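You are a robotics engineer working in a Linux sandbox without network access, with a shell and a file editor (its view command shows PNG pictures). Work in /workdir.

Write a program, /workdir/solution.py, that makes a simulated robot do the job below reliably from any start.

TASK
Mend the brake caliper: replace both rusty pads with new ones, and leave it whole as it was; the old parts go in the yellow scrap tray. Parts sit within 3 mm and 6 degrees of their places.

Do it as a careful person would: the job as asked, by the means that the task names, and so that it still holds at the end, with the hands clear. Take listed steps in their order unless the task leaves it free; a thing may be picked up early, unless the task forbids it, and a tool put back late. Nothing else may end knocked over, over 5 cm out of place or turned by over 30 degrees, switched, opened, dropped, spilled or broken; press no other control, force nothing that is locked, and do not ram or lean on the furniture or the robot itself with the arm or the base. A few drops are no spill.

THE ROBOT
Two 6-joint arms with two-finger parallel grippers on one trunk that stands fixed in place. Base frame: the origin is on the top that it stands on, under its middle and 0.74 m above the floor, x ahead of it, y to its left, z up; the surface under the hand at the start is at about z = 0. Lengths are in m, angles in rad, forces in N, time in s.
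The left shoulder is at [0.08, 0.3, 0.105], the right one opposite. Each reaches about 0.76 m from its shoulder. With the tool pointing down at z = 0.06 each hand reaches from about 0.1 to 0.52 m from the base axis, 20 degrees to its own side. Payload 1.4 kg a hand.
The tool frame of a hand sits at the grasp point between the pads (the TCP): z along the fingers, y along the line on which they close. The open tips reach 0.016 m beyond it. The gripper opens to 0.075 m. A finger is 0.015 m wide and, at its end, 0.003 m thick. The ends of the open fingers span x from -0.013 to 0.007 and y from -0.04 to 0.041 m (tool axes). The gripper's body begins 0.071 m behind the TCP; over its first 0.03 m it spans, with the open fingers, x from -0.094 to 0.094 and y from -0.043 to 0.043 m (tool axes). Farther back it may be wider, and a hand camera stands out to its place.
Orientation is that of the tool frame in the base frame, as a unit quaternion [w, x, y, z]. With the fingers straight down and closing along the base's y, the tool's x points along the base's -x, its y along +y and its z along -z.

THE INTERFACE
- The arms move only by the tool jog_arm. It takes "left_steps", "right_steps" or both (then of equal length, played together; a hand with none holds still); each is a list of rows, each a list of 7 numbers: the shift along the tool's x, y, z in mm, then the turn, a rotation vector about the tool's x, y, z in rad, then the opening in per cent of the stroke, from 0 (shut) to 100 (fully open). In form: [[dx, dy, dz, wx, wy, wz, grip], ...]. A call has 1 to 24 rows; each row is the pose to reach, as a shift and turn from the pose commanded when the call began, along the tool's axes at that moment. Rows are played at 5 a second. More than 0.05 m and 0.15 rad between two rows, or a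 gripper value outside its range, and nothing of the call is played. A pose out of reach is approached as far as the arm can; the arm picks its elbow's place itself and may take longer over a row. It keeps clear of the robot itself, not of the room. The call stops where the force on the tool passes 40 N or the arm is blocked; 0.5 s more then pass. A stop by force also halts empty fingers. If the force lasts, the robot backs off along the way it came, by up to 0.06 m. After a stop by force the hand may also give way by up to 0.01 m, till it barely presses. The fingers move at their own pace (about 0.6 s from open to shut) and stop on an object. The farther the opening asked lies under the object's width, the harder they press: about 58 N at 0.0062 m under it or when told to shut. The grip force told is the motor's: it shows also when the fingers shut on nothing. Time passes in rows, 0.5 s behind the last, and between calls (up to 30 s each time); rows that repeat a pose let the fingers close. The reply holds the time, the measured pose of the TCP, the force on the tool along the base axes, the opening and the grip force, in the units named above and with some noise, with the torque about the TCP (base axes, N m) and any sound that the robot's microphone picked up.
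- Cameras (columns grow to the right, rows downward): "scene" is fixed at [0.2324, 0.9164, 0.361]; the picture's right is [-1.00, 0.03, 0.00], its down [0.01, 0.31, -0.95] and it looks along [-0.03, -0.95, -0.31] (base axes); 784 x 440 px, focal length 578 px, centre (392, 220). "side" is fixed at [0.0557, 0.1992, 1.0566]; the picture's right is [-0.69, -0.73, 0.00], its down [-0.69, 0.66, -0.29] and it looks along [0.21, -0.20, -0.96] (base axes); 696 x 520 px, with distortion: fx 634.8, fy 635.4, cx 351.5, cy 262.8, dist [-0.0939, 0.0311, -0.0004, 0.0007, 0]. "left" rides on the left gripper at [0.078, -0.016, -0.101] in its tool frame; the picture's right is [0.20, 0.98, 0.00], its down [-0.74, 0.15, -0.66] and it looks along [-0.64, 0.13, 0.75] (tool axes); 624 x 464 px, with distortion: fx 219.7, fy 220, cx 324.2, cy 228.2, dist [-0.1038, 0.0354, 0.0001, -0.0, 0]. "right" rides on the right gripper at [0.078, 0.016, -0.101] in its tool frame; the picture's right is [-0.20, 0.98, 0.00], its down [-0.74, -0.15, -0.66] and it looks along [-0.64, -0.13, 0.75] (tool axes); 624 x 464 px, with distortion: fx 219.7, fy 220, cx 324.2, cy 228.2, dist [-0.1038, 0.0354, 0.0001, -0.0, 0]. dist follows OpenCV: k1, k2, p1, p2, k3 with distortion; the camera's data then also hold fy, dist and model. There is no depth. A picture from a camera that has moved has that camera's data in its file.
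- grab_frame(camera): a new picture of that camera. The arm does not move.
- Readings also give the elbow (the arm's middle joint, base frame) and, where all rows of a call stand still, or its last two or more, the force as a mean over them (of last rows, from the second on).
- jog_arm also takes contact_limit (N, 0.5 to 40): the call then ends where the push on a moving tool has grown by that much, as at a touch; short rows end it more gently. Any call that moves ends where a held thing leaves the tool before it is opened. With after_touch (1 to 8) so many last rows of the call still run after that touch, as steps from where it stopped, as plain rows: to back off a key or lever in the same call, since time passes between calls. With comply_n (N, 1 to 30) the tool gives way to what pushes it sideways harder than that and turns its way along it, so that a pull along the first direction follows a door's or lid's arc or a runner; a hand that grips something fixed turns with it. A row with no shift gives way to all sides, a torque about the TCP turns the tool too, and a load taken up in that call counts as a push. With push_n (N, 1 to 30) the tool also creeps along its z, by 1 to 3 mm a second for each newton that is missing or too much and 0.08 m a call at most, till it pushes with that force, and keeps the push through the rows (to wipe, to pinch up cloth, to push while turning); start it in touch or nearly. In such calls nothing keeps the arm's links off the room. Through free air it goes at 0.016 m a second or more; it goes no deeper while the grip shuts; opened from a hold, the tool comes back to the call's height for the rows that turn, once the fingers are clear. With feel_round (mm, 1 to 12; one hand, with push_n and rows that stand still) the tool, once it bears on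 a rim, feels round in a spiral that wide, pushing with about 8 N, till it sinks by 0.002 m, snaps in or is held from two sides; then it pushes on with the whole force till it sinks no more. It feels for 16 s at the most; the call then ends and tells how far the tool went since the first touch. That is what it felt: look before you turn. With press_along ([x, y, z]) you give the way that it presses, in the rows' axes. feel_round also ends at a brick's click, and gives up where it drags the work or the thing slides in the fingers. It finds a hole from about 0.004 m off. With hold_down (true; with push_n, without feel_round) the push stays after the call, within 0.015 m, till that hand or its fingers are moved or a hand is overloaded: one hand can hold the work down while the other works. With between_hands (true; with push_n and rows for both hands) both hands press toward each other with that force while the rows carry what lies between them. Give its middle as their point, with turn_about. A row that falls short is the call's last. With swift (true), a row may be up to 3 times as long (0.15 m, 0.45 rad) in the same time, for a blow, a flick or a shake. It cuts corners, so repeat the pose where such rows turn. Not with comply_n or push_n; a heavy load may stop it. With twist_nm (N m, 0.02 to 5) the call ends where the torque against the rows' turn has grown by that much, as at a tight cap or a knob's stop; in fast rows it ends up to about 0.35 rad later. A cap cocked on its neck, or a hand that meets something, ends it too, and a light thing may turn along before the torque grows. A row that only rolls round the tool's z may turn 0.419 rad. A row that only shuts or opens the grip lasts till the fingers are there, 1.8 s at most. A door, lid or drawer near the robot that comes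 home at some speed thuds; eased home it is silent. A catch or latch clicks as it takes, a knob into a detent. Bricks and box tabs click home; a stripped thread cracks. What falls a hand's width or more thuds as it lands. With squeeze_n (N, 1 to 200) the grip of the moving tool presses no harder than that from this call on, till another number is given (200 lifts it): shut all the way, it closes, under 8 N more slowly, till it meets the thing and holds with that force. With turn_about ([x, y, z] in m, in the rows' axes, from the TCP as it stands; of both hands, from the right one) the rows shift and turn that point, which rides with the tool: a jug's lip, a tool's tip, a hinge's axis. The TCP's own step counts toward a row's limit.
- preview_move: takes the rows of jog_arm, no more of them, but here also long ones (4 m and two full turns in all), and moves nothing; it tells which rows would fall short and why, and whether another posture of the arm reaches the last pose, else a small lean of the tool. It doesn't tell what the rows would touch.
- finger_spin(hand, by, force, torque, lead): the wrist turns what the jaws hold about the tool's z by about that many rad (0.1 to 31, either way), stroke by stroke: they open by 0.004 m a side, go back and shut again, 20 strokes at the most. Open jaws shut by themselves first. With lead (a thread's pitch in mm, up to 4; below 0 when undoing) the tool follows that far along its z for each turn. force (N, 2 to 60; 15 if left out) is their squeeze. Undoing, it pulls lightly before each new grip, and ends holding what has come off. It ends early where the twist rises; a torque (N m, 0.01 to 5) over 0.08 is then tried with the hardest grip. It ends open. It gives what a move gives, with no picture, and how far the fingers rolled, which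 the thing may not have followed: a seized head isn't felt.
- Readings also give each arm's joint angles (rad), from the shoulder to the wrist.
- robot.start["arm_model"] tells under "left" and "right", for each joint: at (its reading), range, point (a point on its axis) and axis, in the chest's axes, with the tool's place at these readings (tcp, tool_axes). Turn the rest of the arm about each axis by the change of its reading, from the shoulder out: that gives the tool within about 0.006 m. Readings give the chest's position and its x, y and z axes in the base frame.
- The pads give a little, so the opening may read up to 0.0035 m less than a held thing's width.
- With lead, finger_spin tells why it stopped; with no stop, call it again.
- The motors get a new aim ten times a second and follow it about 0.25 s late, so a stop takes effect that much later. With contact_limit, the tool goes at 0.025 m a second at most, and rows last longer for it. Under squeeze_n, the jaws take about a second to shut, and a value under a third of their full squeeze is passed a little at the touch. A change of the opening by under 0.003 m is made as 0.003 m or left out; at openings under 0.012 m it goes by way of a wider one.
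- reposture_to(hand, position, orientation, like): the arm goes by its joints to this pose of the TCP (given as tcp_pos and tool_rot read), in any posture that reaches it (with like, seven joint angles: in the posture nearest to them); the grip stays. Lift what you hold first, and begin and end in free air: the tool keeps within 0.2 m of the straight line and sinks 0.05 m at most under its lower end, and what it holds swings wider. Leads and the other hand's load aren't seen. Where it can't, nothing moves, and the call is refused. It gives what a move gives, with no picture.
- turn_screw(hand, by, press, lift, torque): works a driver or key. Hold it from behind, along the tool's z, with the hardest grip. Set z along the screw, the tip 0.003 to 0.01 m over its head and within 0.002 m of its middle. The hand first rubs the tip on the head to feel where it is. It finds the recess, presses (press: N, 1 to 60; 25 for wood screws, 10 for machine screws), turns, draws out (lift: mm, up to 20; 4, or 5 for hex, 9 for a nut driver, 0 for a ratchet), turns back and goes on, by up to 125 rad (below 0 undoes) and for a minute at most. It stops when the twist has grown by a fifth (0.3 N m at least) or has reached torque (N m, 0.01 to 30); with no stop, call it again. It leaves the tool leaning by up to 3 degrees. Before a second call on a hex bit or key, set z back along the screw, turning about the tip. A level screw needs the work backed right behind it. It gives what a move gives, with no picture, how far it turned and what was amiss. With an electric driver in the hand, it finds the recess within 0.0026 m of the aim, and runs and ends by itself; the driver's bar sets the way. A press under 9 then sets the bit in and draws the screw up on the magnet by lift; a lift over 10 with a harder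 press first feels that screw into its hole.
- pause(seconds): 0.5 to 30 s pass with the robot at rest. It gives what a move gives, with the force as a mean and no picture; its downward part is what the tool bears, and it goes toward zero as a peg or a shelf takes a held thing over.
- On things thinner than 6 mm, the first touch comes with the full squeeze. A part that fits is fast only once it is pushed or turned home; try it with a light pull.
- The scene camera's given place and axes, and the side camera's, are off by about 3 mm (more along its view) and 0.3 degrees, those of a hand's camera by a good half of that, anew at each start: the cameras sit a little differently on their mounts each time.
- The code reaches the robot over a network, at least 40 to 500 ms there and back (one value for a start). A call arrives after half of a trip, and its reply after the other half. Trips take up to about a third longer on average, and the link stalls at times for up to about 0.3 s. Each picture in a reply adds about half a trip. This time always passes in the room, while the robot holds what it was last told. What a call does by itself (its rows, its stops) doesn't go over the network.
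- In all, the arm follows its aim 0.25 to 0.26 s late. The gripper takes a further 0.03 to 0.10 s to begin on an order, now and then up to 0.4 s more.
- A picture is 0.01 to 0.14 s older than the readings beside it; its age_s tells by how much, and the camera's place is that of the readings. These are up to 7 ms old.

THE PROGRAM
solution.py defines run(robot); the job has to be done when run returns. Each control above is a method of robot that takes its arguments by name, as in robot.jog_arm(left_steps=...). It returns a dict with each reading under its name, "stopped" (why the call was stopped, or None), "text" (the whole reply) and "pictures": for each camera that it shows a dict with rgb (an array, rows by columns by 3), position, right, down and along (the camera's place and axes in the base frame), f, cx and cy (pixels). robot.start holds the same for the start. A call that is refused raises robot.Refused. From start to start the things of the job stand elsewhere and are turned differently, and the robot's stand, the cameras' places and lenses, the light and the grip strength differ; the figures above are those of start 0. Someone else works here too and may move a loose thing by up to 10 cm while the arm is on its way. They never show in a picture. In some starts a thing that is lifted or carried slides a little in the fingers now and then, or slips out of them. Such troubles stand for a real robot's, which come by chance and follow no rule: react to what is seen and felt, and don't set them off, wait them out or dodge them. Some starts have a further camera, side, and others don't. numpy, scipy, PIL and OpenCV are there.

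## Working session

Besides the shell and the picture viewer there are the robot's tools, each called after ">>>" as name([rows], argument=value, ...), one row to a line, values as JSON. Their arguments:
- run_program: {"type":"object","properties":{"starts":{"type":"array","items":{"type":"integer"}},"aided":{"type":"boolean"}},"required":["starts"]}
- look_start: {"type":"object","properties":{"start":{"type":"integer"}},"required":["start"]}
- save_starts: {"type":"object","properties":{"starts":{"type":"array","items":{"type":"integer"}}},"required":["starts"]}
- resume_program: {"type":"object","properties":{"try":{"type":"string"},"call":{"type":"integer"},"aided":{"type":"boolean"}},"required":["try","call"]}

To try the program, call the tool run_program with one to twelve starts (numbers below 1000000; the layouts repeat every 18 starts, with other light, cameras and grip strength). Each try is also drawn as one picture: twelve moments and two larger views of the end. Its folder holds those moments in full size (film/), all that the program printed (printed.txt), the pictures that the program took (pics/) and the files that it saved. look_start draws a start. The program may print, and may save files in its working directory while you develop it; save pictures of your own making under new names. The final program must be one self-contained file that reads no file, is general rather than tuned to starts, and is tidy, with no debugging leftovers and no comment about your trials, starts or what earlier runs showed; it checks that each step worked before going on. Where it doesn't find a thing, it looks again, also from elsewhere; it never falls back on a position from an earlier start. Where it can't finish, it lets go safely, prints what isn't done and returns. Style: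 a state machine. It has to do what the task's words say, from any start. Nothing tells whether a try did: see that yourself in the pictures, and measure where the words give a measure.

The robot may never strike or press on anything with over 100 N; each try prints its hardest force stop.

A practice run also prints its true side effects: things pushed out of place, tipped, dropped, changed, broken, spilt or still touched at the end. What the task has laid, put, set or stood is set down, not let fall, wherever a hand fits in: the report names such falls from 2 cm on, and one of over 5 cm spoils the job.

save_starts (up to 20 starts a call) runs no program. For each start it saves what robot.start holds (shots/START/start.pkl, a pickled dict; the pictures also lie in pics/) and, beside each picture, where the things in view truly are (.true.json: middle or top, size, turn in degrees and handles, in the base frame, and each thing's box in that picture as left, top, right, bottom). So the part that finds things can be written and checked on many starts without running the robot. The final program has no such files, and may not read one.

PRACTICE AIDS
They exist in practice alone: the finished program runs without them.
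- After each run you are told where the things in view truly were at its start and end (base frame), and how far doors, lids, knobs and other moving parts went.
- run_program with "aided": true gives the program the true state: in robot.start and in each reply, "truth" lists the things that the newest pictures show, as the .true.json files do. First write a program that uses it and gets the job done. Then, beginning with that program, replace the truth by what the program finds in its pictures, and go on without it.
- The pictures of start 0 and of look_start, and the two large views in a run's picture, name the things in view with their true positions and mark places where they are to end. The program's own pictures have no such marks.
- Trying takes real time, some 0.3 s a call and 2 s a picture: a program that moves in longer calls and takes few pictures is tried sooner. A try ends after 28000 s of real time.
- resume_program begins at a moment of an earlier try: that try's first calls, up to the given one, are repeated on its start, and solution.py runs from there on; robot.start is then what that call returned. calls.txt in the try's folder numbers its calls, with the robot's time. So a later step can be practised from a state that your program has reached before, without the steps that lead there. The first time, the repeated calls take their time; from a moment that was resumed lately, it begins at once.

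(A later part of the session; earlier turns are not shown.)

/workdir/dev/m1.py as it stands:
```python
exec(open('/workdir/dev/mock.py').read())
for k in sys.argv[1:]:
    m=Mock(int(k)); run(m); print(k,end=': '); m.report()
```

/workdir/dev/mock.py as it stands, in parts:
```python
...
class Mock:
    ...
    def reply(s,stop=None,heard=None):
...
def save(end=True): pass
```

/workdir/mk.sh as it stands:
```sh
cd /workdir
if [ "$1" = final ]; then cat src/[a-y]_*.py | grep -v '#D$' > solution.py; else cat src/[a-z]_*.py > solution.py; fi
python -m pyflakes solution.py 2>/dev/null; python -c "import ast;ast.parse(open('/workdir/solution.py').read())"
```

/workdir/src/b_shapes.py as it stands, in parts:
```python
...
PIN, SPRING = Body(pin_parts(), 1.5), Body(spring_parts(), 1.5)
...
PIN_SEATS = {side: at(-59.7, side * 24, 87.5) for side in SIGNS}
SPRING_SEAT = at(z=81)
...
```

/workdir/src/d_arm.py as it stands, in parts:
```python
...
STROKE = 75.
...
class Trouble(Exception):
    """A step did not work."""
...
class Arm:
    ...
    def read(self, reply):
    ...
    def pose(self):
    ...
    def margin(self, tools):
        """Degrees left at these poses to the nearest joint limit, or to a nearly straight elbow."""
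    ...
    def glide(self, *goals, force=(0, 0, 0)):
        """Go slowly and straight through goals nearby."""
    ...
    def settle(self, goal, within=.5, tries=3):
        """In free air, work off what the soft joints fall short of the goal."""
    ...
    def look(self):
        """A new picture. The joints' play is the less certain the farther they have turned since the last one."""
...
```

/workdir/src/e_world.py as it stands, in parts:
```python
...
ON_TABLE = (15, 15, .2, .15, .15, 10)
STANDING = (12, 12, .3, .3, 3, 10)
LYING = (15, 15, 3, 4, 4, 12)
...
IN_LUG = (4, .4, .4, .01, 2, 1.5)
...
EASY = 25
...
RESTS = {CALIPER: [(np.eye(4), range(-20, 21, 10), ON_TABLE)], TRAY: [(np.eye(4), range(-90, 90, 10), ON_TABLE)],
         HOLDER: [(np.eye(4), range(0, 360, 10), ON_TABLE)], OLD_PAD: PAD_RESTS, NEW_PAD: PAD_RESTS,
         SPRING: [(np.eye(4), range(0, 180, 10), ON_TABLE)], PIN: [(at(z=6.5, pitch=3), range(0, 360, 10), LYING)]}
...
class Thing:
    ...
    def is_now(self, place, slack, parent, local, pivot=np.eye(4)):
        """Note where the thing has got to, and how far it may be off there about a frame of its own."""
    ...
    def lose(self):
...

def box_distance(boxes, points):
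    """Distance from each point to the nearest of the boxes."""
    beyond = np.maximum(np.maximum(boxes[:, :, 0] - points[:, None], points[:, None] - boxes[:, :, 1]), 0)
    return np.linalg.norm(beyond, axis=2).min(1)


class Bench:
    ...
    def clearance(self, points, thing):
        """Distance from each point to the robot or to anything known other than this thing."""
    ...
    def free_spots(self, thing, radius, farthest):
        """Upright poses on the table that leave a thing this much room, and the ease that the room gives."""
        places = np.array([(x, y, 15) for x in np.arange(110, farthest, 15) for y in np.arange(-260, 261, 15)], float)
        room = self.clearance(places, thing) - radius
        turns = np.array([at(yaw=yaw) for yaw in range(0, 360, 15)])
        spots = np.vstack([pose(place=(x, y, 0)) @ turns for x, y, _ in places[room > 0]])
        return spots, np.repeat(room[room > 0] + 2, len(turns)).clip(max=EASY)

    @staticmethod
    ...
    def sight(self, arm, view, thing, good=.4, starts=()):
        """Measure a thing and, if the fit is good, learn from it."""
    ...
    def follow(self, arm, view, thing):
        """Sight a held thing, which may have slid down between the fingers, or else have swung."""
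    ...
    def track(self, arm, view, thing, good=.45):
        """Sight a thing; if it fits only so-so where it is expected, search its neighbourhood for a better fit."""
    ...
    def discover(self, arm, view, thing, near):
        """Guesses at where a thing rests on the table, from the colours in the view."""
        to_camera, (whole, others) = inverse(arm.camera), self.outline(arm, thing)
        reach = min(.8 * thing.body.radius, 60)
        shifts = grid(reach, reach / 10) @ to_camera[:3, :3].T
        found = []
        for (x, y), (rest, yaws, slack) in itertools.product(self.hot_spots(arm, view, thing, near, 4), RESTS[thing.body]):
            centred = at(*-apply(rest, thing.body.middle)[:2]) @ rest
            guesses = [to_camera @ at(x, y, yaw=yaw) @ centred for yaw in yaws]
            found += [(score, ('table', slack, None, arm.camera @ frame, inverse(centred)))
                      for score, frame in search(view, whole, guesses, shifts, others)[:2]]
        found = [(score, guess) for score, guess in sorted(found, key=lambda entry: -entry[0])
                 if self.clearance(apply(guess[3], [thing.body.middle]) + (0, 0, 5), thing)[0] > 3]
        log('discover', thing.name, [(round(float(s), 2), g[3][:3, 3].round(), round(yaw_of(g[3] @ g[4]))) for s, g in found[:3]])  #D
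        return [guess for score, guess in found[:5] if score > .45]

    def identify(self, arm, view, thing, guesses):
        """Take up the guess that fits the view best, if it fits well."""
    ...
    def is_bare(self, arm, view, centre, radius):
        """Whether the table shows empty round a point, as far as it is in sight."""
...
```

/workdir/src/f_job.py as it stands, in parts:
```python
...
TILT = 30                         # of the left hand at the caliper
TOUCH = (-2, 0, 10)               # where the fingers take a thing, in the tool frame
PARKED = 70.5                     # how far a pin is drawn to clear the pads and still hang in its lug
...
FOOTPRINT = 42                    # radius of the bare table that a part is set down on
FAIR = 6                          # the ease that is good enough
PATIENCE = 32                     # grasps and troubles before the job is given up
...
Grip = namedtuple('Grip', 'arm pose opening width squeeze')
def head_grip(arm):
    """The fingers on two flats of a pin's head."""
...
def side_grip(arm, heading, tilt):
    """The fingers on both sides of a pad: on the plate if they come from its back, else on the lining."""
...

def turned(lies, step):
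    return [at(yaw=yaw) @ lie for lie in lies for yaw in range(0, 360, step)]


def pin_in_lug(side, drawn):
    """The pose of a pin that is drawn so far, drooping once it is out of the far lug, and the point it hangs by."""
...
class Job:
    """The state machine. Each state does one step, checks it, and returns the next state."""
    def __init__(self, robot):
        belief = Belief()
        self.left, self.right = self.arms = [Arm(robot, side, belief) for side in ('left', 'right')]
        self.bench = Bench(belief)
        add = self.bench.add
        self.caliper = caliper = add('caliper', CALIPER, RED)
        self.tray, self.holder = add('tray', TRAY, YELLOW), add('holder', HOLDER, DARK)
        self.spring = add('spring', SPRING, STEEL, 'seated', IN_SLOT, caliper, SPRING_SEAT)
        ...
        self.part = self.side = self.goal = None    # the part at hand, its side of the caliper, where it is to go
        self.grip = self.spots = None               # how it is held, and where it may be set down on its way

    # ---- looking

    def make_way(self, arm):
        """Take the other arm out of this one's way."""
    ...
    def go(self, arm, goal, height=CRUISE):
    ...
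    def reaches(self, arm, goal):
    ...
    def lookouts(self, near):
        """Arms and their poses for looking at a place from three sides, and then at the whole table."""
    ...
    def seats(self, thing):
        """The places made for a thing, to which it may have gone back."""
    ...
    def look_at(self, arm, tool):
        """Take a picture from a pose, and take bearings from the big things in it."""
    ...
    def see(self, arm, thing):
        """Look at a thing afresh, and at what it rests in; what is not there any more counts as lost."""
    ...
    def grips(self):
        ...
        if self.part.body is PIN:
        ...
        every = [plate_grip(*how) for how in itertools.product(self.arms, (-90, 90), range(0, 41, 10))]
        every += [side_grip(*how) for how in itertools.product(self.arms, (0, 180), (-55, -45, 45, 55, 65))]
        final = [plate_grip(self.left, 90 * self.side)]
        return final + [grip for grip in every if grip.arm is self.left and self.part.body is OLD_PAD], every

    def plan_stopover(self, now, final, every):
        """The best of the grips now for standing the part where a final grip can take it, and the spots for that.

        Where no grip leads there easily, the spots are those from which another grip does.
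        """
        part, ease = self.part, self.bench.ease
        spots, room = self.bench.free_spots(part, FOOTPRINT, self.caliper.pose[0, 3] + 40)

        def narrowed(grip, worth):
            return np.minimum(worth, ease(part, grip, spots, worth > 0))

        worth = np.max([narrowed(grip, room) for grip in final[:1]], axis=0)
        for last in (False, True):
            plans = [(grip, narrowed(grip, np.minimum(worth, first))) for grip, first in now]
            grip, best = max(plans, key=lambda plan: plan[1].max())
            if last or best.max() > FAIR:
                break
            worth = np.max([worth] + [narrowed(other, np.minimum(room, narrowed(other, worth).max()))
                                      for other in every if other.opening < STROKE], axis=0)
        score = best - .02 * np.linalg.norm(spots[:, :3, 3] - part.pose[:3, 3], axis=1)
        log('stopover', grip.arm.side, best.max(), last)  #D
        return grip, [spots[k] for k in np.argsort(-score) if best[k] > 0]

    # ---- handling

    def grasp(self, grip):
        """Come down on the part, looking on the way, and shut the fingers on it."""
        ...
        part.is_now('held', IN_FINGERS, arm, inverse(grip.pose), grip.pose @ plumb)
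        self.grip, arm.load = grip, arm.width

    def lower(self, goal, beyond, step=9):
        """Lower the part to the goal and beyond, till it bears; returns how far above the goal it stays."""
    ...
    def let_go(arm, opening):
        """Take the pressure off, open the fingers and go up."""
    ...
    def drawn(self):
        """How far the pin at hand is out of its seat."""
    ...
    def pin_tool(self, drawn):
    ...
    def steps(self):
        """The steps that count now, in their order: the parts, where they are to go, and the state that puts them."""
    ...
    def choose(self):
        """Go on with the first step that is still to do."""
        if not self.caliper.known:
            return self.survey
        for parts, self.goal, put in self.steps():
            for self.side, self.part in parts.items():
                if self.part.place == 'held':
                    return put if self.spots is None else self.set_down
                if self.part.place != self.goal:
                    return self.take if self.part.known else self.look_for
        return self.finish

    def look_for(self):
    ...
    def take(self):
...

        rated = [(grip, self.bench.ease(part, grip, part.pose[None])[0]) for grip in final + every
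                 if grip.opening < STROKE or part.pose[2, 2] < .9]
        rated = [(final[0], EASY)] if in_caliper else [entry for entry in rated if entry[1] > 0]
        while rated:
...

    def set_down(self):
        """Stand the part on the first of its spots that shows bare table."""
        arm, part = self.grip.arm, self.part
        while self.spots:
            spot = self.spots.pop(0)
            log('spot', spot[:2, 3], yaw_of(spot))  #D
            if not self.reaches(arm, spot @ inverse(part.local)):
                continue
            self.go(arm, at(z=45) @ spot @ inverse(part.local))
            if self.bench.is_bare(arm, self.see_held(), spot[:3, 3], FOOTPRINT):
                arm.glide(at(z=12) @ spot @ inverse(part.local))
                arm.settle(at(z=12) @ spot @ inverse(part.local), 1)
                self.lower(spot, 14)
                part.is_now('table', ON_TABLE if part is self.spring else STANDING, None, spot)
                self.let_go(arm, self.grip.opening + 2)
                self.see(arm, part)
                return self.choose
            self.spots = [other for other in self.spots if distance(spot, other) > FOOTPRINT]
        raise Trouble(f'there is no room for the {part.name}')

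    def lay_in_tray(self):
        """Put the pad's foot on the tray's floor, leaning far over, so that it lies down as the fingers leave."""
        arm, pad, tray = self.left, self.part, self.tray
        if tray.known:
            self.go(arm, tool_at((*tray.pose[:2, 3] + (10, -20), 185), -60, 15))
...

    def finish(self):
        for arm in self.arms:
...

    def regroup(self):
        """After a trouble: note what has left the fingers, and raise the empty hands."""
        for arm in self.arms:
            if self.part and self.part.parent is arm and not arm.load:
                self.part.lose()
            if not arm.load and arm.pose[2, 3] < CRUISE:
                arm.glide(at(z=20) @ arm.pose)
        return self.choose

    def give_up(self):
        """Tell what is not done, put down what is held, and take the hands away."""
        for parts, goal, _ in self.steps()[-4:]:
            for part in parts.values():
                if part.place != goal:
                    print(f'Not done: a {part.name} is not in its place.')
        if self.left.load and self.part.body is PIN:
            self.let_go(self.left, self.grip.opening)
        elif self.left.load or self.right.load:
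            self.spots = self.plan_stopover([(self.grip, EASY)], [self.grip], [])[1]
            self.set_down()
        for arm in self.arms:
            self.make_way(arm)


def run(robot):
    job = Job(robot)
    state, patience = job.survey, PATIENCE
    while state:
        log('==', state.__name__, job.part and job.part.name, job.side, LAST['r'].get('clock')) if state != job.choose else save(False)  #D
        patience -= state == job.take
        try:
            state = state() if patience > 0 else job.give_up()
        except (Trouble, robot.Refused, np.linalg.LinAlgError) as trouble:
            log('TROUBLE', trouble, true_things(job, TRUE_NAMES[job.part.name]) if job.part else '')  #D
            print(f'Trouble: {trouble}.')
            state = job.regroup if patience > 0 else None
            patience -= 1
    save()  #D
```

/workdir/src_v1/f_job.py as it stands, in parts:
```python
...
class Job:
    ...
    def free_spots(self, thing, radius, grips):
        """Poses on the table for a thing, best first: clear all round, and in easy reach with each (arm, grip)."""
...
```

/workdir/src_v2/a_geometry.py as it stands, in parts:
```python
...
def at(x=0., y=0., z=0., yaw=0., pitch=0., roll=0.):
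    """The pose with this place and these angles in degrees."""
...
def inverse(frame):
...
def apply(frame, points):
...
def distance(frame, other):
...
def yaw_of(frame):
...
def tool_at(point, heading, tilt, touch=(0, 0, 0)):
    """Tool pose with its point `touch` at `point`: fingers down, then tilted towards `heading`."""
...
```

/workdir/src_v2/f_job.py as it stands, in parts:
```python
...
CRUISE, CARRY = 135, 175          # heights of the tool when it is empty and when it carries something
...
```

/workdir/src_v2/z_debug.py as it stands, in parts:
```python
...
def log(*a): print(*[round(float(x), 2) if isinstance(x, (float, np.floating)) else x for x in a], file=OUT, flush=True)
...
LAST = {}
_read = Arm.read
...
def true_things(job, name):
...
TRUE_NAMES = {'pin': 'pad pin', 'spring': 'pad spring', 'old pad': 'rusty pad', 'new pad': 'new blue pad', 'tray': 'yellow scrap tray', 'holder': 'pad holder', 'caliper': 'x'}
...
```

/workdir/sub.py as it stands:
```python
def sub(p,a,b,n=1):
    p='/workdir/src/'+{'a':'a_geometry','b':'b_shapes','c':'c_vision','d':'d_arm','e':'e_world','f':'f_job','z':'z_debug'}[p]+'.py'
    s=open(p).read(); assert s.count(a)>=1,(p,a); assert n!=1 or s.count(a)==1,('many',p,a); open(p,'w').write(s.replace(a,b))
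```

```bash
cd /workdir && rm -rf src_v3 && cp -r src src_v3 && cat > /tmp/p1.py <<'E'
import sys; sys.path.insert(0,'/workdir')
from sub import sub
# pins with either arm
sub('f','''def head_grip(arm):
    """The fingers on two flats of a pin's head."""
    return Grip(arm, tool_at((5.7, 0, 0), 0, TILT, (-1.5, 0, 8)), 30, 13.5, 200)


def bar_grip(arm, heading=-90, tilt=TILT):
    """The fingers on the ends of the spring's bar."""
    return Grip(arm, tool_at((0, 0, 12.5), heading, tilt, TOUCH), 64, 50, 20)
''','''def head_grip(arm):
    """The fingers on two flats of a pin's head."""
    return Grip(arm, tool_at((5.7, 0, 0), 0, TILT, (-1.5, 0, 8)), 30, 13.5, 200)


def bar_grip(arm, heading, tilt):
    """The fingers on the ends of the spring's bar, as deep as the table allows."""
    return Grip(arm, tool_at((0, 0, 12.5), heading, tilt, (-1, 0, 7.5)), 64, 50, 20)
''')
sub('f','''        if self.part.body is PIN:
            return [head_grip(self.left)], []
        if self.part.body is SPRING:
            return [bar_grip(self.left)], [bar_grip(*how) for how in itertools.product(self.arms, (-90, 90), (10, 30))]
''','''        if self.part.body is PIN:
            stroke = [self.caliper.pose @ PIN_SEATS[self.side] @ at(x=-drawn) for drawn in (0, PARKED + 30)]
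            return [self.first_to_reach([head_grip(arm) for arm in self.arms], stroke)], []
        if self.part.body is SPRING:
            way_in = [self.caliper.pose @ SPRING_SEAT @ at(z=z) for z in (60, 0)]
            return ([self.first_to_reach([bar_grip(self.left, -90, tilt) for tilt in (15, 22, 30)], way_in)],
                    [bar_grip(*how) for how in itertools.product(self.arms, (-90, 90), (10, 25))])
''')
sub('f','''    def grips(self):
''','''    def first_to_reach(self, grips, frames):
        """The first of the grips that can hold the part at all of these poses, or else the last."""
        return next((grip for grip in grips[:-1] if grip.arm.margin(np.array(frames) @ grip.pose).min() > FAIR
                     and self.reaches(grip.arm, frames[-1] @ grip.pose)), grips[-1])

    def grips(self):
''')
sub('f',"arm, force, clicked = self.left, 0., False","arm, force, clicked = self.grip.arm, 0., False")
sub('f',"arm.reply['left_force']","arm.reply[arm.side + '_force']")
sub('f','''        self.part.is_now('ajar', IN_LUG, self.caliper, *pin_in_lug(self.side, self.drawn()))
        self.let_go(self.left, self.grip.opening)
        self.see(self.left, self.part)
''','''        self.unload()
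        self.see(self.grip.arm, self.part)
''')
sub('f',"self.left.settle(self.pin_tool(self.drawn()))","self.grip.arm.settle(self.pin_tool(self.drawn()))",2)
# lookouts
sub('f','''    def lookouts(self, near):
        """Arms and their poses for looking at a place from three sides, and then at the whole table."""
        others = sorted(itertools.product((190, 330), range(-340, 461, 160)), key=lambda p: np.hypot(*(near - p)))
        for place, turn in [(near, 0), (near, -45), (near, 45)] + [(place, 0) for place in others]:
            arm = self.left if place[1] > -40 or self.left.load else self.right
            heading = np.degrees(np.arctan2(*(place - arm.pivots[0, :2])[::-1])) + turn
            tools = [at(*place, yaw=heading) @ tool_at((4 - 3 * tilt, 0, 190), 0, tilt) for tilt in (8, 20, 35)]
            yield from [(arm, tool) for tool in tools if arm.margin(tool) > FAIR][:1]

''','')
sub('f','''    def look_at(self, arm, tool):
        """Take a picture from a pose, and take bearings from the big things in it."""
        self.go(arm, tool)
        view = arm.look()
        for base in sorted((self.caliper, self.tray, self.holder), key=lambda base: distance(base.pose, tool)):
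            if base.known and distance(base.pose, tool) < 330:
                self.bench.track(arm, view, base, .55)
        return view

    def find(self, thing, near):
        """Look for a thing from one lookout after the other."""
        for arm, tool in self.lookouts(np.array(near, float)):
            view = self.look_at(arm, tool)
            guesses = self.seats(thing) + self.bench.discover(arm, view, thing, near)
            if self.bench.identify(arm, view, thing, guesses):
                return
        thing.is_now('lost', ON_TABLE, None, at(*near))
        raise Trouble(f'the {thing.name} is not to be found')
''','''    def look_at(self, place, size, turn=0):
        """Look at a place from an arm's side, or turned from it, and take bearings from the big things in sight."""
        arm = self.left if place[1] > -40 or self.left.load else self.right
        heading = np.degrees(np.arctan2(*(place - arm.pivots[0, :2])[::-1])) + turn
        tools = [at(*place, yaw=heading) @ tool_at((10 - 3 * tilt - size / 4, 0, max(z, CARRY * bool(arm.load))), 0, tilt)
                 for tilt, z in ((20, 190), (8, CRUISE), (35, 190))]
        tool = max(tools, key=lambda tool: min(arm.margin(tool), FAIR))
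        if arm.margin(tool) > -2 and self.reaches(arm, tool):
            self.go(arm, tool)
        view = arm.look()
        for base in sorted((self.caliper, self.tray, self.holder), key=lambda base: distance(base.pose, arm.pose)):
            if base.known and distance(base.pose, arm.pose) < 330:
                self.bench.track(arm, view, base, .55)
        return arm, view

    def find(self, thing, near):
        """Look for a thing from three sides and then all over the table, with a closer look at what may be it."""
        near = np.array(near, float)
        others = sorted(itertools.product((190, 330), range(-340, 461, 160)), key=lambda p: np.hypot(*(near - p)))
        for place, turn in [(near, 0), (near, -45), (near, 45)] + [(place, 0) for place in others]:
            for _ in range(2):
                arm, view = self.look_at(place, thing.body.radius, turn)
                guesses = self.bench.discover(arm, view, thing, near)
                if self.bench.identify(arm, view, thing, self.seats(thing) + guesses):
                    return
                likely = apply(guesses[0].local, thing.body.middle)[:2] if guesses else place
                if np.hypot(*(likely - place)) < 20:
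                    break
                place = likely
        thing.is_now('lost', ON_TABLE, None, at(*near))
        raise Trouble(f'the {thing.name} is not to be found')
''')
sub('f',"self.look_at(*next(self.lookouts(thing.pose[:2, 3])))","self.look_at(thing.pose[:2, 3], thing.body.radius)")
sub('f',"(self.tray, (280, 300))","(self.tray, (260, 300))")
sub('e','''

class Thing:''','''
Guess = namedtuple('Guess', 'place slack parent local pivot', defaults=[np.eye(4)])


class Thing:''')
sub('e',"(score, ('table', slack, None, arm.camera @ frame, inverse(centred)))","(score, Guess('table', slack, None, arm.camera @ frame, inverse(centred)))")
sub('e',"apply(guess[3], [thing.body.middle])","apply(guess.local, [thing.body.middle])")
sub('z','''    _read(self, reply); LAST['r'] = reply
''','''    _read(self, reply); LAST['r'] = reply
    if 'short' in reply.get('text', '') or reply.get('stopped'): log('TEXT', reply['text'][:400].replace('\\n', ' | '))
''')
E
python /tmp/p1.py; grep -n "self.left" src/f_job.py
```

```text
51:        self.left, self.right = self.arms = [Arm(robot, side, belief) for side in ('left', 'right')]
69:        other = self.right if arm is self.left else self.left
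95:        arm = self.left if place[1] > -40 or self.left.load else self.right
165:            return ([self.first_to_reach([bar_grip(self.left, -90, tilt) for tilt in (15, 22, 30)], way_in)],
169:        final = [plate_grip(self.left, 90 * self.side)]
170:        return final + [grip for grip in every if grip.arm is self.left and self.part.body is OLD_PAD], every
246:        arm, first = self.left, self.tool_for(way_in[0])
336:        if part is self.spring and not in_caliper and part.pose[:2, 1] @ (self.left.pivots[0] - part.pose[:3, 3])[:2] < 0:
406:        arm, pad, tray = self.left, self.part, self.tray
446:        arm, pad, seat = self.left, self.part, PAD_SEATS[self.side]
468:        arm, spring = self.left, self.spring
503:        if self.left.load and self.part.body is PIN:
504:            self.let_go(self.left, self.grip.opening)
505:        elif self.left.load or self.right.load:
```

```bash
cd /workdir && cat > /tmp/p2.py <<'E'
import sys; sys.path.insert(0,'/workdir')
from sub import sub
sub('f','''        """The first of the grips that can hold the part at all of these poses, or else the last."""
        return next((grip for grip in grips[:-1] if grip.arm.margin(np.array(frames) @ grip.pose).min() > FAIR
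                     and self.reaches(grip.arm, frames[-1] @ grip.pose)), grips[-1])
''','''        """The first of the grips that can easily hold the part at all of these poses, or else the best."""
        margins = [grip.arm.margin(np.array(frames) @ grip.pose).min() for grip in grips]
        return next((grip for grip, margin in zip(grips, margins)
                     if margin > FAIR and self.reaches(grip.arm, frames[-1] @ grip.pose)), grips[np.argmax(margins)])
''')
sub('f','''        every += [side_grip(*how) for how in itertools.product(self.arms, (0, 180), (-55, -45, 45, 55, 65))]
''','''        every += [side_grip(*how) for how in itertools.product(self.arms, (0, 180), (-80, -55, -45, 45, 60, 100))]
''')
s=open('/workdir/src/f_job.py').read()
a=s.index('    def plan_stopover'); b=s.index('    # ---- handling')
s=s[:a]+'''    def plan_stopover(self, now, final, every):
        """The best of the grips now for putting the part where a final grip can take it, and the spots for that.

        Where no grip leads there easily, those spots count too, for less, from which further grips do.
        """
        part, ease = self.part, self.bench.ease
        spots, room = self.bench.free_spots(part, FOOTPRINT, self.caliper.pose[0, 3] + 40)

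        def narrowed(grip, worth):
            return np.minimum(worth, ease(part, grip, spots, worth > 0))

        worth = narrowed(final[0], room * takes(final[0], spots))
        for stopovers in range(3):
            if stopovers:
                onward = [np.minimum(room, .7 * narrowed(other, worth).max()) * takes(other, spots) for other in every]
                worth = np.max([worth] + [narrowed(*pair) for pair in zip(every, onward)], axis=0)
            plans = [(grip, narrowed(grip, np.minimum(worth, first))) for grip, first in now]
            grip, best = max(plans, key=lambda plan: plan[1].max())
            if best.max() > FAIR * .7 ** stopovers:
                break
        score = (best.clip(max=2.5 * FAIR) + .1 * room.clip(max=60)
                 - .02 * np.linalg.norm(spots[:, :3, 3] - part.pose[:3, 3], axis=1))
        log('stopover', grip.arm.side, best.max(), stopovers, best[score.argmax()], room[score.argmax()])  #D
        return grip, [spots[k] for k in np.argsort(-score) if best[k] > best.max() / 2 > 0]

'''+s[b:]
a=s.index('    def set_down'); b=s.index('    def lay_in_tray')
s=s[:a]+'''    def set_down(self):
        """Put the part on the first of its spots that shows bare table."""
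        arm, part = self.grip.arm, self.part
        while self.spots:
            spot = self.spots.pop(0)
            under = at(*apply(spot, part.body.middle)[:2], yaw=yaw_of(spot))
            log('spot', under[:2, 3], yaw_of(spot), spot[2, 2])  #D
            if not self.reaches(arm, spot @ inverse(part.local)):
                continue
            self.go(arm, at(z=45) @ spot @ inverse(part.local))
            view = arm.look()
            self.bench.follow(arm, view, part)
            if self.bench.is_bare(arm, view, under[:3, 3], FOOTPRINT):
                arm.settle(at(z=40) @ spot @ inverse(part.local), 1)
                self.lower(spot, 14, 12)
                slack = ON_TABLE if part is self.spring else STANDING if spot[2, 2] > .9 else LYING
                part.is_now('table', slack, None, spot, inverse(spot) @ under)
                self.let_go(arm, self.grip.opening + 2)
                self.see(arm, part)
                return self.choose
            self.spots = [other for other in self.spots if distance(spot, other) > FOOTPRINT]
        raise Trouble(f'there is no room for the {part.name}')

'''+s[b:]
a=s.index('    def finish')
s=s[:a]+'''    def regroup(self):
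        """After a trouble: note what has left the fingers, and raise the empty hands."""
        for arm in self.arms:
            if self.part and self.part.parent is arm and not arm.load:
                self.part.lose()
            if not arm.load and arm.pose[2, 3] < CRUISE:
                arm.glide(at(z=20) @ arm.pose)
        return self.choose

    def unload(self):
        """Let go safely: leave a pin in its lug, and put anything else on the table."""
        part = self.part
        if part.body is PIN:
            part.is_now('ajar', IN_LUG, self.caliper, *pin_in_lug(self.side, self.drawn()))
            self.let_go(self.grip.arm, self.grip.opening)
            return self.choose
        held = self.grip._replace(pose=inverse(part.local))
        self.spots = self.plan_stopover([(held, EASY)], *self.grips())[1]
        self.spots = self.spots or self.plan_stopover([(held, EASY)], [held], [])[1]
        return self.set_down

    def withdraw(self):
        for arm in self.arms:
            self.make_way(arm)
        return self.report

    def report(self):
        undone = [part.name for parts, goal, _ in self.steps()[-4:] for part in parts.values() if part.place != goal]
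        print('Not done, as these are not in their places: ' + ', '.join(undone) + '.' if undone else
              'Both pads are replaced, and the caliper is whole again.')


def run(robot):
    job = Job(robot)
    state = job.survey
    while state:
        log('==', state.__name__, job.part and job.part.name, job.side, LAST['r'].get('clock')) if state != job.choose else save(False)  #D
        try:
            state = state()
        except (Trouble, robot.Refused, np.linalg.LinAlgError) as trouble:
            log('TROUBLE', trouble, true_things(job, TRUE_NAMES[job.part.name]) if job.part else '')  #D
            print(f'Trouble: {trouble}.')
            job.patience -= 1
            state = job.regroup if job.patience > -6 else job.report
    save()  #D
'''
open('/workdir/src/f_job.py','w').write(s)
sub('f','''        if not self.caliper.known:
            return self.survey
        for parts, self.goal, put in self.steps():
            for self.side, self.part in parts.items():
                if self.part.place == 'held':
                    return put if self.spots is None else self.set_down
                if self.part.place != self.goal:
                    return self.take if self.part.known else self.look_for
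        return self.finish
''','''        if self.part and self.part.place == 'held' and self.patience <= max(self.patience_at_grasp - 2, 0):
            return self.unload
        if self.patience <= 0:
            return self.withdraw
        if not self.caliper.known:
            return self.survey
        for parts, self.goal, put in self.steps():
            for self.side, self.part in parts.items():
                if self.part.place == 'held':
                    return put if self.spots is None else self.set_down
                if self.part.place != self.goal:
                    return self.take if self.part.known else self.look_for
        return self.withdraw
''')
sub('f','''        """Go on with the first step that is still to do."""''','''        """Go on with the first step that is still to do; but a second trouble in one hold ends that hold."""''')
sub('f','''        self.grip = self.spots = None               # how it is held, and where it may be set down on its way
''','''        self.grip = self.spots = None               # how it is held, and where it may be set down on its way
        self.patience = self.patience_at_grasp = PATIENCE
''')
sub('f','''        self.grip, arm.load = grip, arm.width
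''','''        self.grip, arm.load = grip, arm.width
        self.patience_at_grasp = self.patience = self.patience - 1
''')
sub('f','''        rated = [(grip, self.bench.ease(part, grip, part.pose[None])[0]) for grip in final + every
                 if grip.opening < STROKE or part.pose[2, 2] < .9]
''','''        rated = [(grip, self.bench.ease(part, grip, part.pose[None], takes(grip, part.pose))[0]) for grip in final + every]
''')
sub('f','''def turned(lies, step):
    return [at(yaw=yaw) @ lie for lie in lies for yaw in range(0, 360, step)]
''','''def takes(grip, frames):
    """Whether a grip is meant for a part in these poses: side grips are for lying pads, the others for the rest."""
    return (grip.opening == STROKE) == ((frames[..., 2, 2] < .7) & (abs(frames[..., 2, 0]) > .7))
''')
sub('e','''        """Upright poses on the table that leave a thing this much room, and the ease that the room gives."""
        places = np.array([(x, y, 15) for x in np.arange(110, farthest, 15) for y in np.arange(-260, 261, 15)], float)
        room = self.clearance(places, thing) - radius
        turns = np.array([at(yaw=yaw) for yaw in range(0, 360, 15)])
        spots = np.vstack([pose(place=(x, y, 0)) @ turns for x, y, _ in places[room > 0]])
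        return spots, np.repeat(room[room > 0] + 2, len(turns)).clip(max=EASY)
''','''        """Poses on the table, upright or lying as now, that leave a thing this much room, and the room to spare."""
        rests = [centred(thing.body, rest) for k, (rest, _, _) in enumerate(RESTS[thing.body])
                 if k == 0 or rest[2, :3] @ thing.pose[2, :3] > .7]
        pitch = 10 + 5 * len(rests) ** 2
        places = np.array([(x, y, 15.) for x in np.arange(110, farthest, pitch) for y in np.arange(-260, 261, pitch)])
        room = self.clearance(places, thing) - radius
        turns = np.array([at(yaw=yaw) @ rest for rest in rests for yaw in range(0, 360, 15)])
        spots = np.vstack([pose(place=(x, y, 0)) @ turns for x, y, _ in places[room > 0]])
        return spots, np.repeat(room[room > 0] + 2, len(turns))
''')
sub('e','''            centred = at(*-apply(rest, thing.body.middle)[:2]) @ rest
            guesses = [to_camera @ at(x, y, yaw=yaw) @ centred for yaw in yaws]
            found += [(score, Guess('table', slack, None, arm.camera @ frame, inverse(centred)))
''','''            rest = centred(thing.body, rest)
            guesses = [to_camera @ at(x, y, yaw=yaw) @ rest for yaw in yaws]
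            found += [(score, Guess('table', slack, None, arm.camera @ frame, inverse(rest)))
''')
sub('e','''def box_distance(''','''def centred(body, rest):
    """A resting pose, shifted so that the body's middle is over the origin."""
    return at(*-apply(rest, body.middle)[:2]) @ rest


def box_distance(''')
E
python /tmp/p2.py && sh mk.sh && (timeout 550 python dev/m1.py 9 & timeout 550 python dev/m1.py 2; wait)
```

```text
Trouble: the left hand cannot reach a place.
Trouble: the left hand cannot reach a place.
Trouble: the left hand cannot reach a place.
Trouble: the left hand cannot reach a place.
Trouble: the left hand cannot reach a place.
Trouble: the left hand cannot reach a place.
Trouble: the left hand cannot reach a place.
Trouble: the left hand cannot reach a place.
Trouble: the left hand cannot reach a place.
Trouble: the left hand cannot reach a place.
Trouble: the left hand cannot reach a place.
Trouble: the left hand cannot reach a place.
Trouble: the left hand cannot reach a place.
Trouble: the left hand cannot reach a place.
Trouble: the left hand cannot reach a place.
Trouble: the left hand cannot reach a place.
Trouble: the left hand cannot reach a place.
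Trouble: the left hand cannot reach a place.
Trouble: the left hand cannot reach a place.
Trouble: the left hand cannot reach a place.
Trouble: the left hand cannot reach a place.
Trouble: the left hand cannot reach a place.
Trouble: the left hand cannot reach a place.
Trouble: the left hand cannot reach a place.
Trouble: the left hand cannot reach a place.
Trouble: the left hand cannot reach a place.
Trouble: the left hand cannot reach a place.
Trouble: the left hand cannot reach a place.
Trouble: the left hand cannot reach a place.
Trouble: the left hand cannot reach a place.
Trouble: the left hand cannot reach a place.
Trouble: the left hand cannot reach a place.
Trouble: the left hand cannot reach a place.
Trouble: the left hand cannot reach a place.
Trouble: the left hand cannot reach a place.
Not done, as these are not in their places: old pad, old pad, new pad, new pad, spring, pin, pin.
9: spring 28.0 0; pin-1 70.0 0; old-1 [  26. -255.   63.]; new-1 288.8 30; pin1 70.1 0; old1 [  54. -255.   63.]; new1 260.5 150; 58 calls 17 pics 82 /tmp/mock_5733.txt
Both pads are replaced, and the caliper is whole again.
2: spring 0.1 0; pin-1 0.0 0; old-1 [  0. -45.  12.]; new-1 0.1 0; pin1 0.0 0; old1 [17. 46. 12.]; new1 0.3 0; 308 calls 87 pics 461 /tmp/mock_5732.txt
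```

```bash
cd /workdir && grep -n -A14 "== take spring" /tmp/mock_5733.txt | head -40 | cut -c1-160; grep -E "stopover|spot" /tmp/mock_5732.txt
```

```text
72:== take spring 0 71.0
73-stopover left 18.21 0 15.03 57.5
74-  #14 n22 caliper q0.88 n503 l0.89 [0.3 -0.0 -0.1 -0.0 -0.0 -0.0] 
75-  #14 n23 spring q0.95 n181 l0.93 [-0.0 -0.0 -0.0 -0.0 -0.1 0.1] 
76-  #15 n24 caliper q0.85 n377 l0.93 [0.0 -0.0 0.0 -0.0 -0.0 -0.0] 
77-  #15 n25 spring q0.92 n156 l0.96 [0.0 0.0 -0.0 -0.0 0.1 -0.1] 
78-grasp spring 49.75 [-0.0 -0.0 0.0 0.0 -0.1 0.1]
79-  #16 n26 spring q0.88 n134 l0.99 [-0.0 0.0 0.0 -0.0 0.1 -0.1] 
80-    in hand [0.0 -0.0 -0.0 0.1 -0.0 0.1] 49.8
81-== set_down spring 0 81.6
82-spot [ 185. -140.] 15.0 1.0
83-TROUBLE the left hand cannot reach a place []
84-== regroup spring 0 81.6
85-== set_down spring 0 81.6
86-spot [ 185. -140.] 30.0 1.0
stopover left 16.4 0 16.4 60.18
spot [185. -95.] 90.0 1.0
stopover right 7.06 0 4.82 69.77
spot [ 215. -200.] 15.0 1.0
stopover left 25.0 0 16.31 25.03
spot [ 185. -185.] 15.0 1.0
stopover right 3.22 2 3.22 91.24
spot [ 245. -215.] 165.0 1.0
stopover right 20.36 0 19.42 65.0
spot [155.  10.] 135.0 1.0
```

```bash
cd /workdir && cat > /tmp/p3.py <<'E'
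import sys; sys.path.insert(0,'/workdir')
from sub import sub
sub('f','''            plans = [(grip, narrowed(grip, np.minimum(worth, first))) for grip, first in now]
            grip, best = max(plans, key=lambda plan: plan[1].max())
            if best.max() > FAIR * .7 ** stopovers:
                break
        score = (best.clip(max=2.5 * FAIR) + .1 * room.clip(max=60)
                 - .02 * np.linalg.norm(spots[:, :3, 3] - part.pose[:3, 3], axis=1))
        log('stopover', grip.arm.side, best.max(), stopovers, best[score.argmax()], room[score.argmax()])  #D
''','''            plans = [(grip, first, narrowed(grip, worth)) for grip, first in now]
            grip, first, best = max(plans, key=lambda plan: min(plan[1], plan[2].max()) + .01 * plan[2].max())
            if min(first, best.max()) > min(FAIR, .9 * max(first for _, first in now)):
                break
        score = (12 * np.log(best.clip(.1, 2.5 * FAIR)) + 4 * (best > FAIR + 1) + .1 * room.clip(max=40)
                 - .02 * np.linalg.norm(spots[:, :3, 3] - part.pose[:3, 3], axis=1))
        log('stopover', grip.arm.side, first, best.max(), stopovers, best[score.argmax()], room[score.argmax()])  #D
''')
sub('e','''        tools = frames @ grip.pose
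        ease = np.minimum(grip.arm.margin(tools), grip.arm.margin(at(z=70) @ tools)).clip(max=EASY) * wanted
''','''        tools = frames @ grip.pose
        carried = tools.copy()
        carried[:, 2, 3] = CARRY
        margins = [grip.arm.margin(tools), grip.arm.margin(at(z=70) @ tools), grip.arm.margin(carried) + 30]
        ease = np.min(margins, axis=0).clip(max=EASY) * wanted
''')
E
python /tmp/p3.py && sh mk.sh && rm -f /tmp/mock_*.txt; (timeout 550 python dev/m1.py 9 10 & timeout 550 python dev/m1.py 2 3; wait); grep -E "stopover" /tmp/mock_*.txt
```

```text
Both pads are replaced, and the caliper is whole again.
9: spring 0.1 0; pin-1 0.0 0; old-1 [ 12. -51.  12.]; new-1 0.1 0; pin1 0.0 0; old1 [12. 37. 12.]; new1 0.4 0; 269 calls 73 pics 400 /tmp/mock_5890.txt
Both pads are replaced, and the caliper is whole again.
10: spring 0.0 0; pin-1 0.0 0; old-1 [ 15. -37.  12.]; new-1 0.1 0; pin1 0.5 0; old1 [15. 46. 12.]; new1 0.4 0; 247 calls 68 pics 363 /tmp/mock_5890.txt
Both pads are replaced, and the caliper is whole again.
2: spring 0.1 0; pin-1 0.0 0; old-1 [ -0. -45.  12.]; new-1 0.2 0; pin1 0.0 0; old1 [15. 45. 12.]; new1 0.3 0; 267 calls 75 pics 400 /tmp/mock_5889.txt
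Both pads are replaced, and the caliper is whole again.
3: spring 0.7 1; pin-1 0.4 0; old-1 [ 15. -45.  12.]; new-1 0.1 0; pin1 0.0 0; old1 [15. 45. 12.]; new1 0.3 0; 266 calls 75 pics 397 /tmp/mock_5889.txt
/tmp/mock_5889.txt:stopover left 25 16.4 0 16.4 43.27
/tmp/mock_5889.txt:stopover right 7.06 9.63 0 9.19 44.39
/tmp/mock_5889.txt:stopover right 3.21 9.72 0 9.66 44.34
/tmp/mock_5889.txt:stopover left 25 17.0 0 17.0 40.22
/tmp/mock_5889.txt:stopover right 9.92 10.5 0 10.5 25.37
/tmp/mock_5889.txt:stopover right 7.96 25.0 0 15.1 40.22
/tmp/mock_5890.txt:stopover left 25 18.21 0 18.21 52.36
/tmp/mock_5890.txt:stopover right 9.77 17.83 0 14.87 22.11
/tmp/mock_5890.txt:stopover right 8.05 18.6 0 15.78 18.71
/tmp/mock_5890.txt:stopover left 25 15.83 0 15.76 27.86
/tmp/mock_5890.txt:stopover right 16.39 11.99 0 11.99 21.58
```

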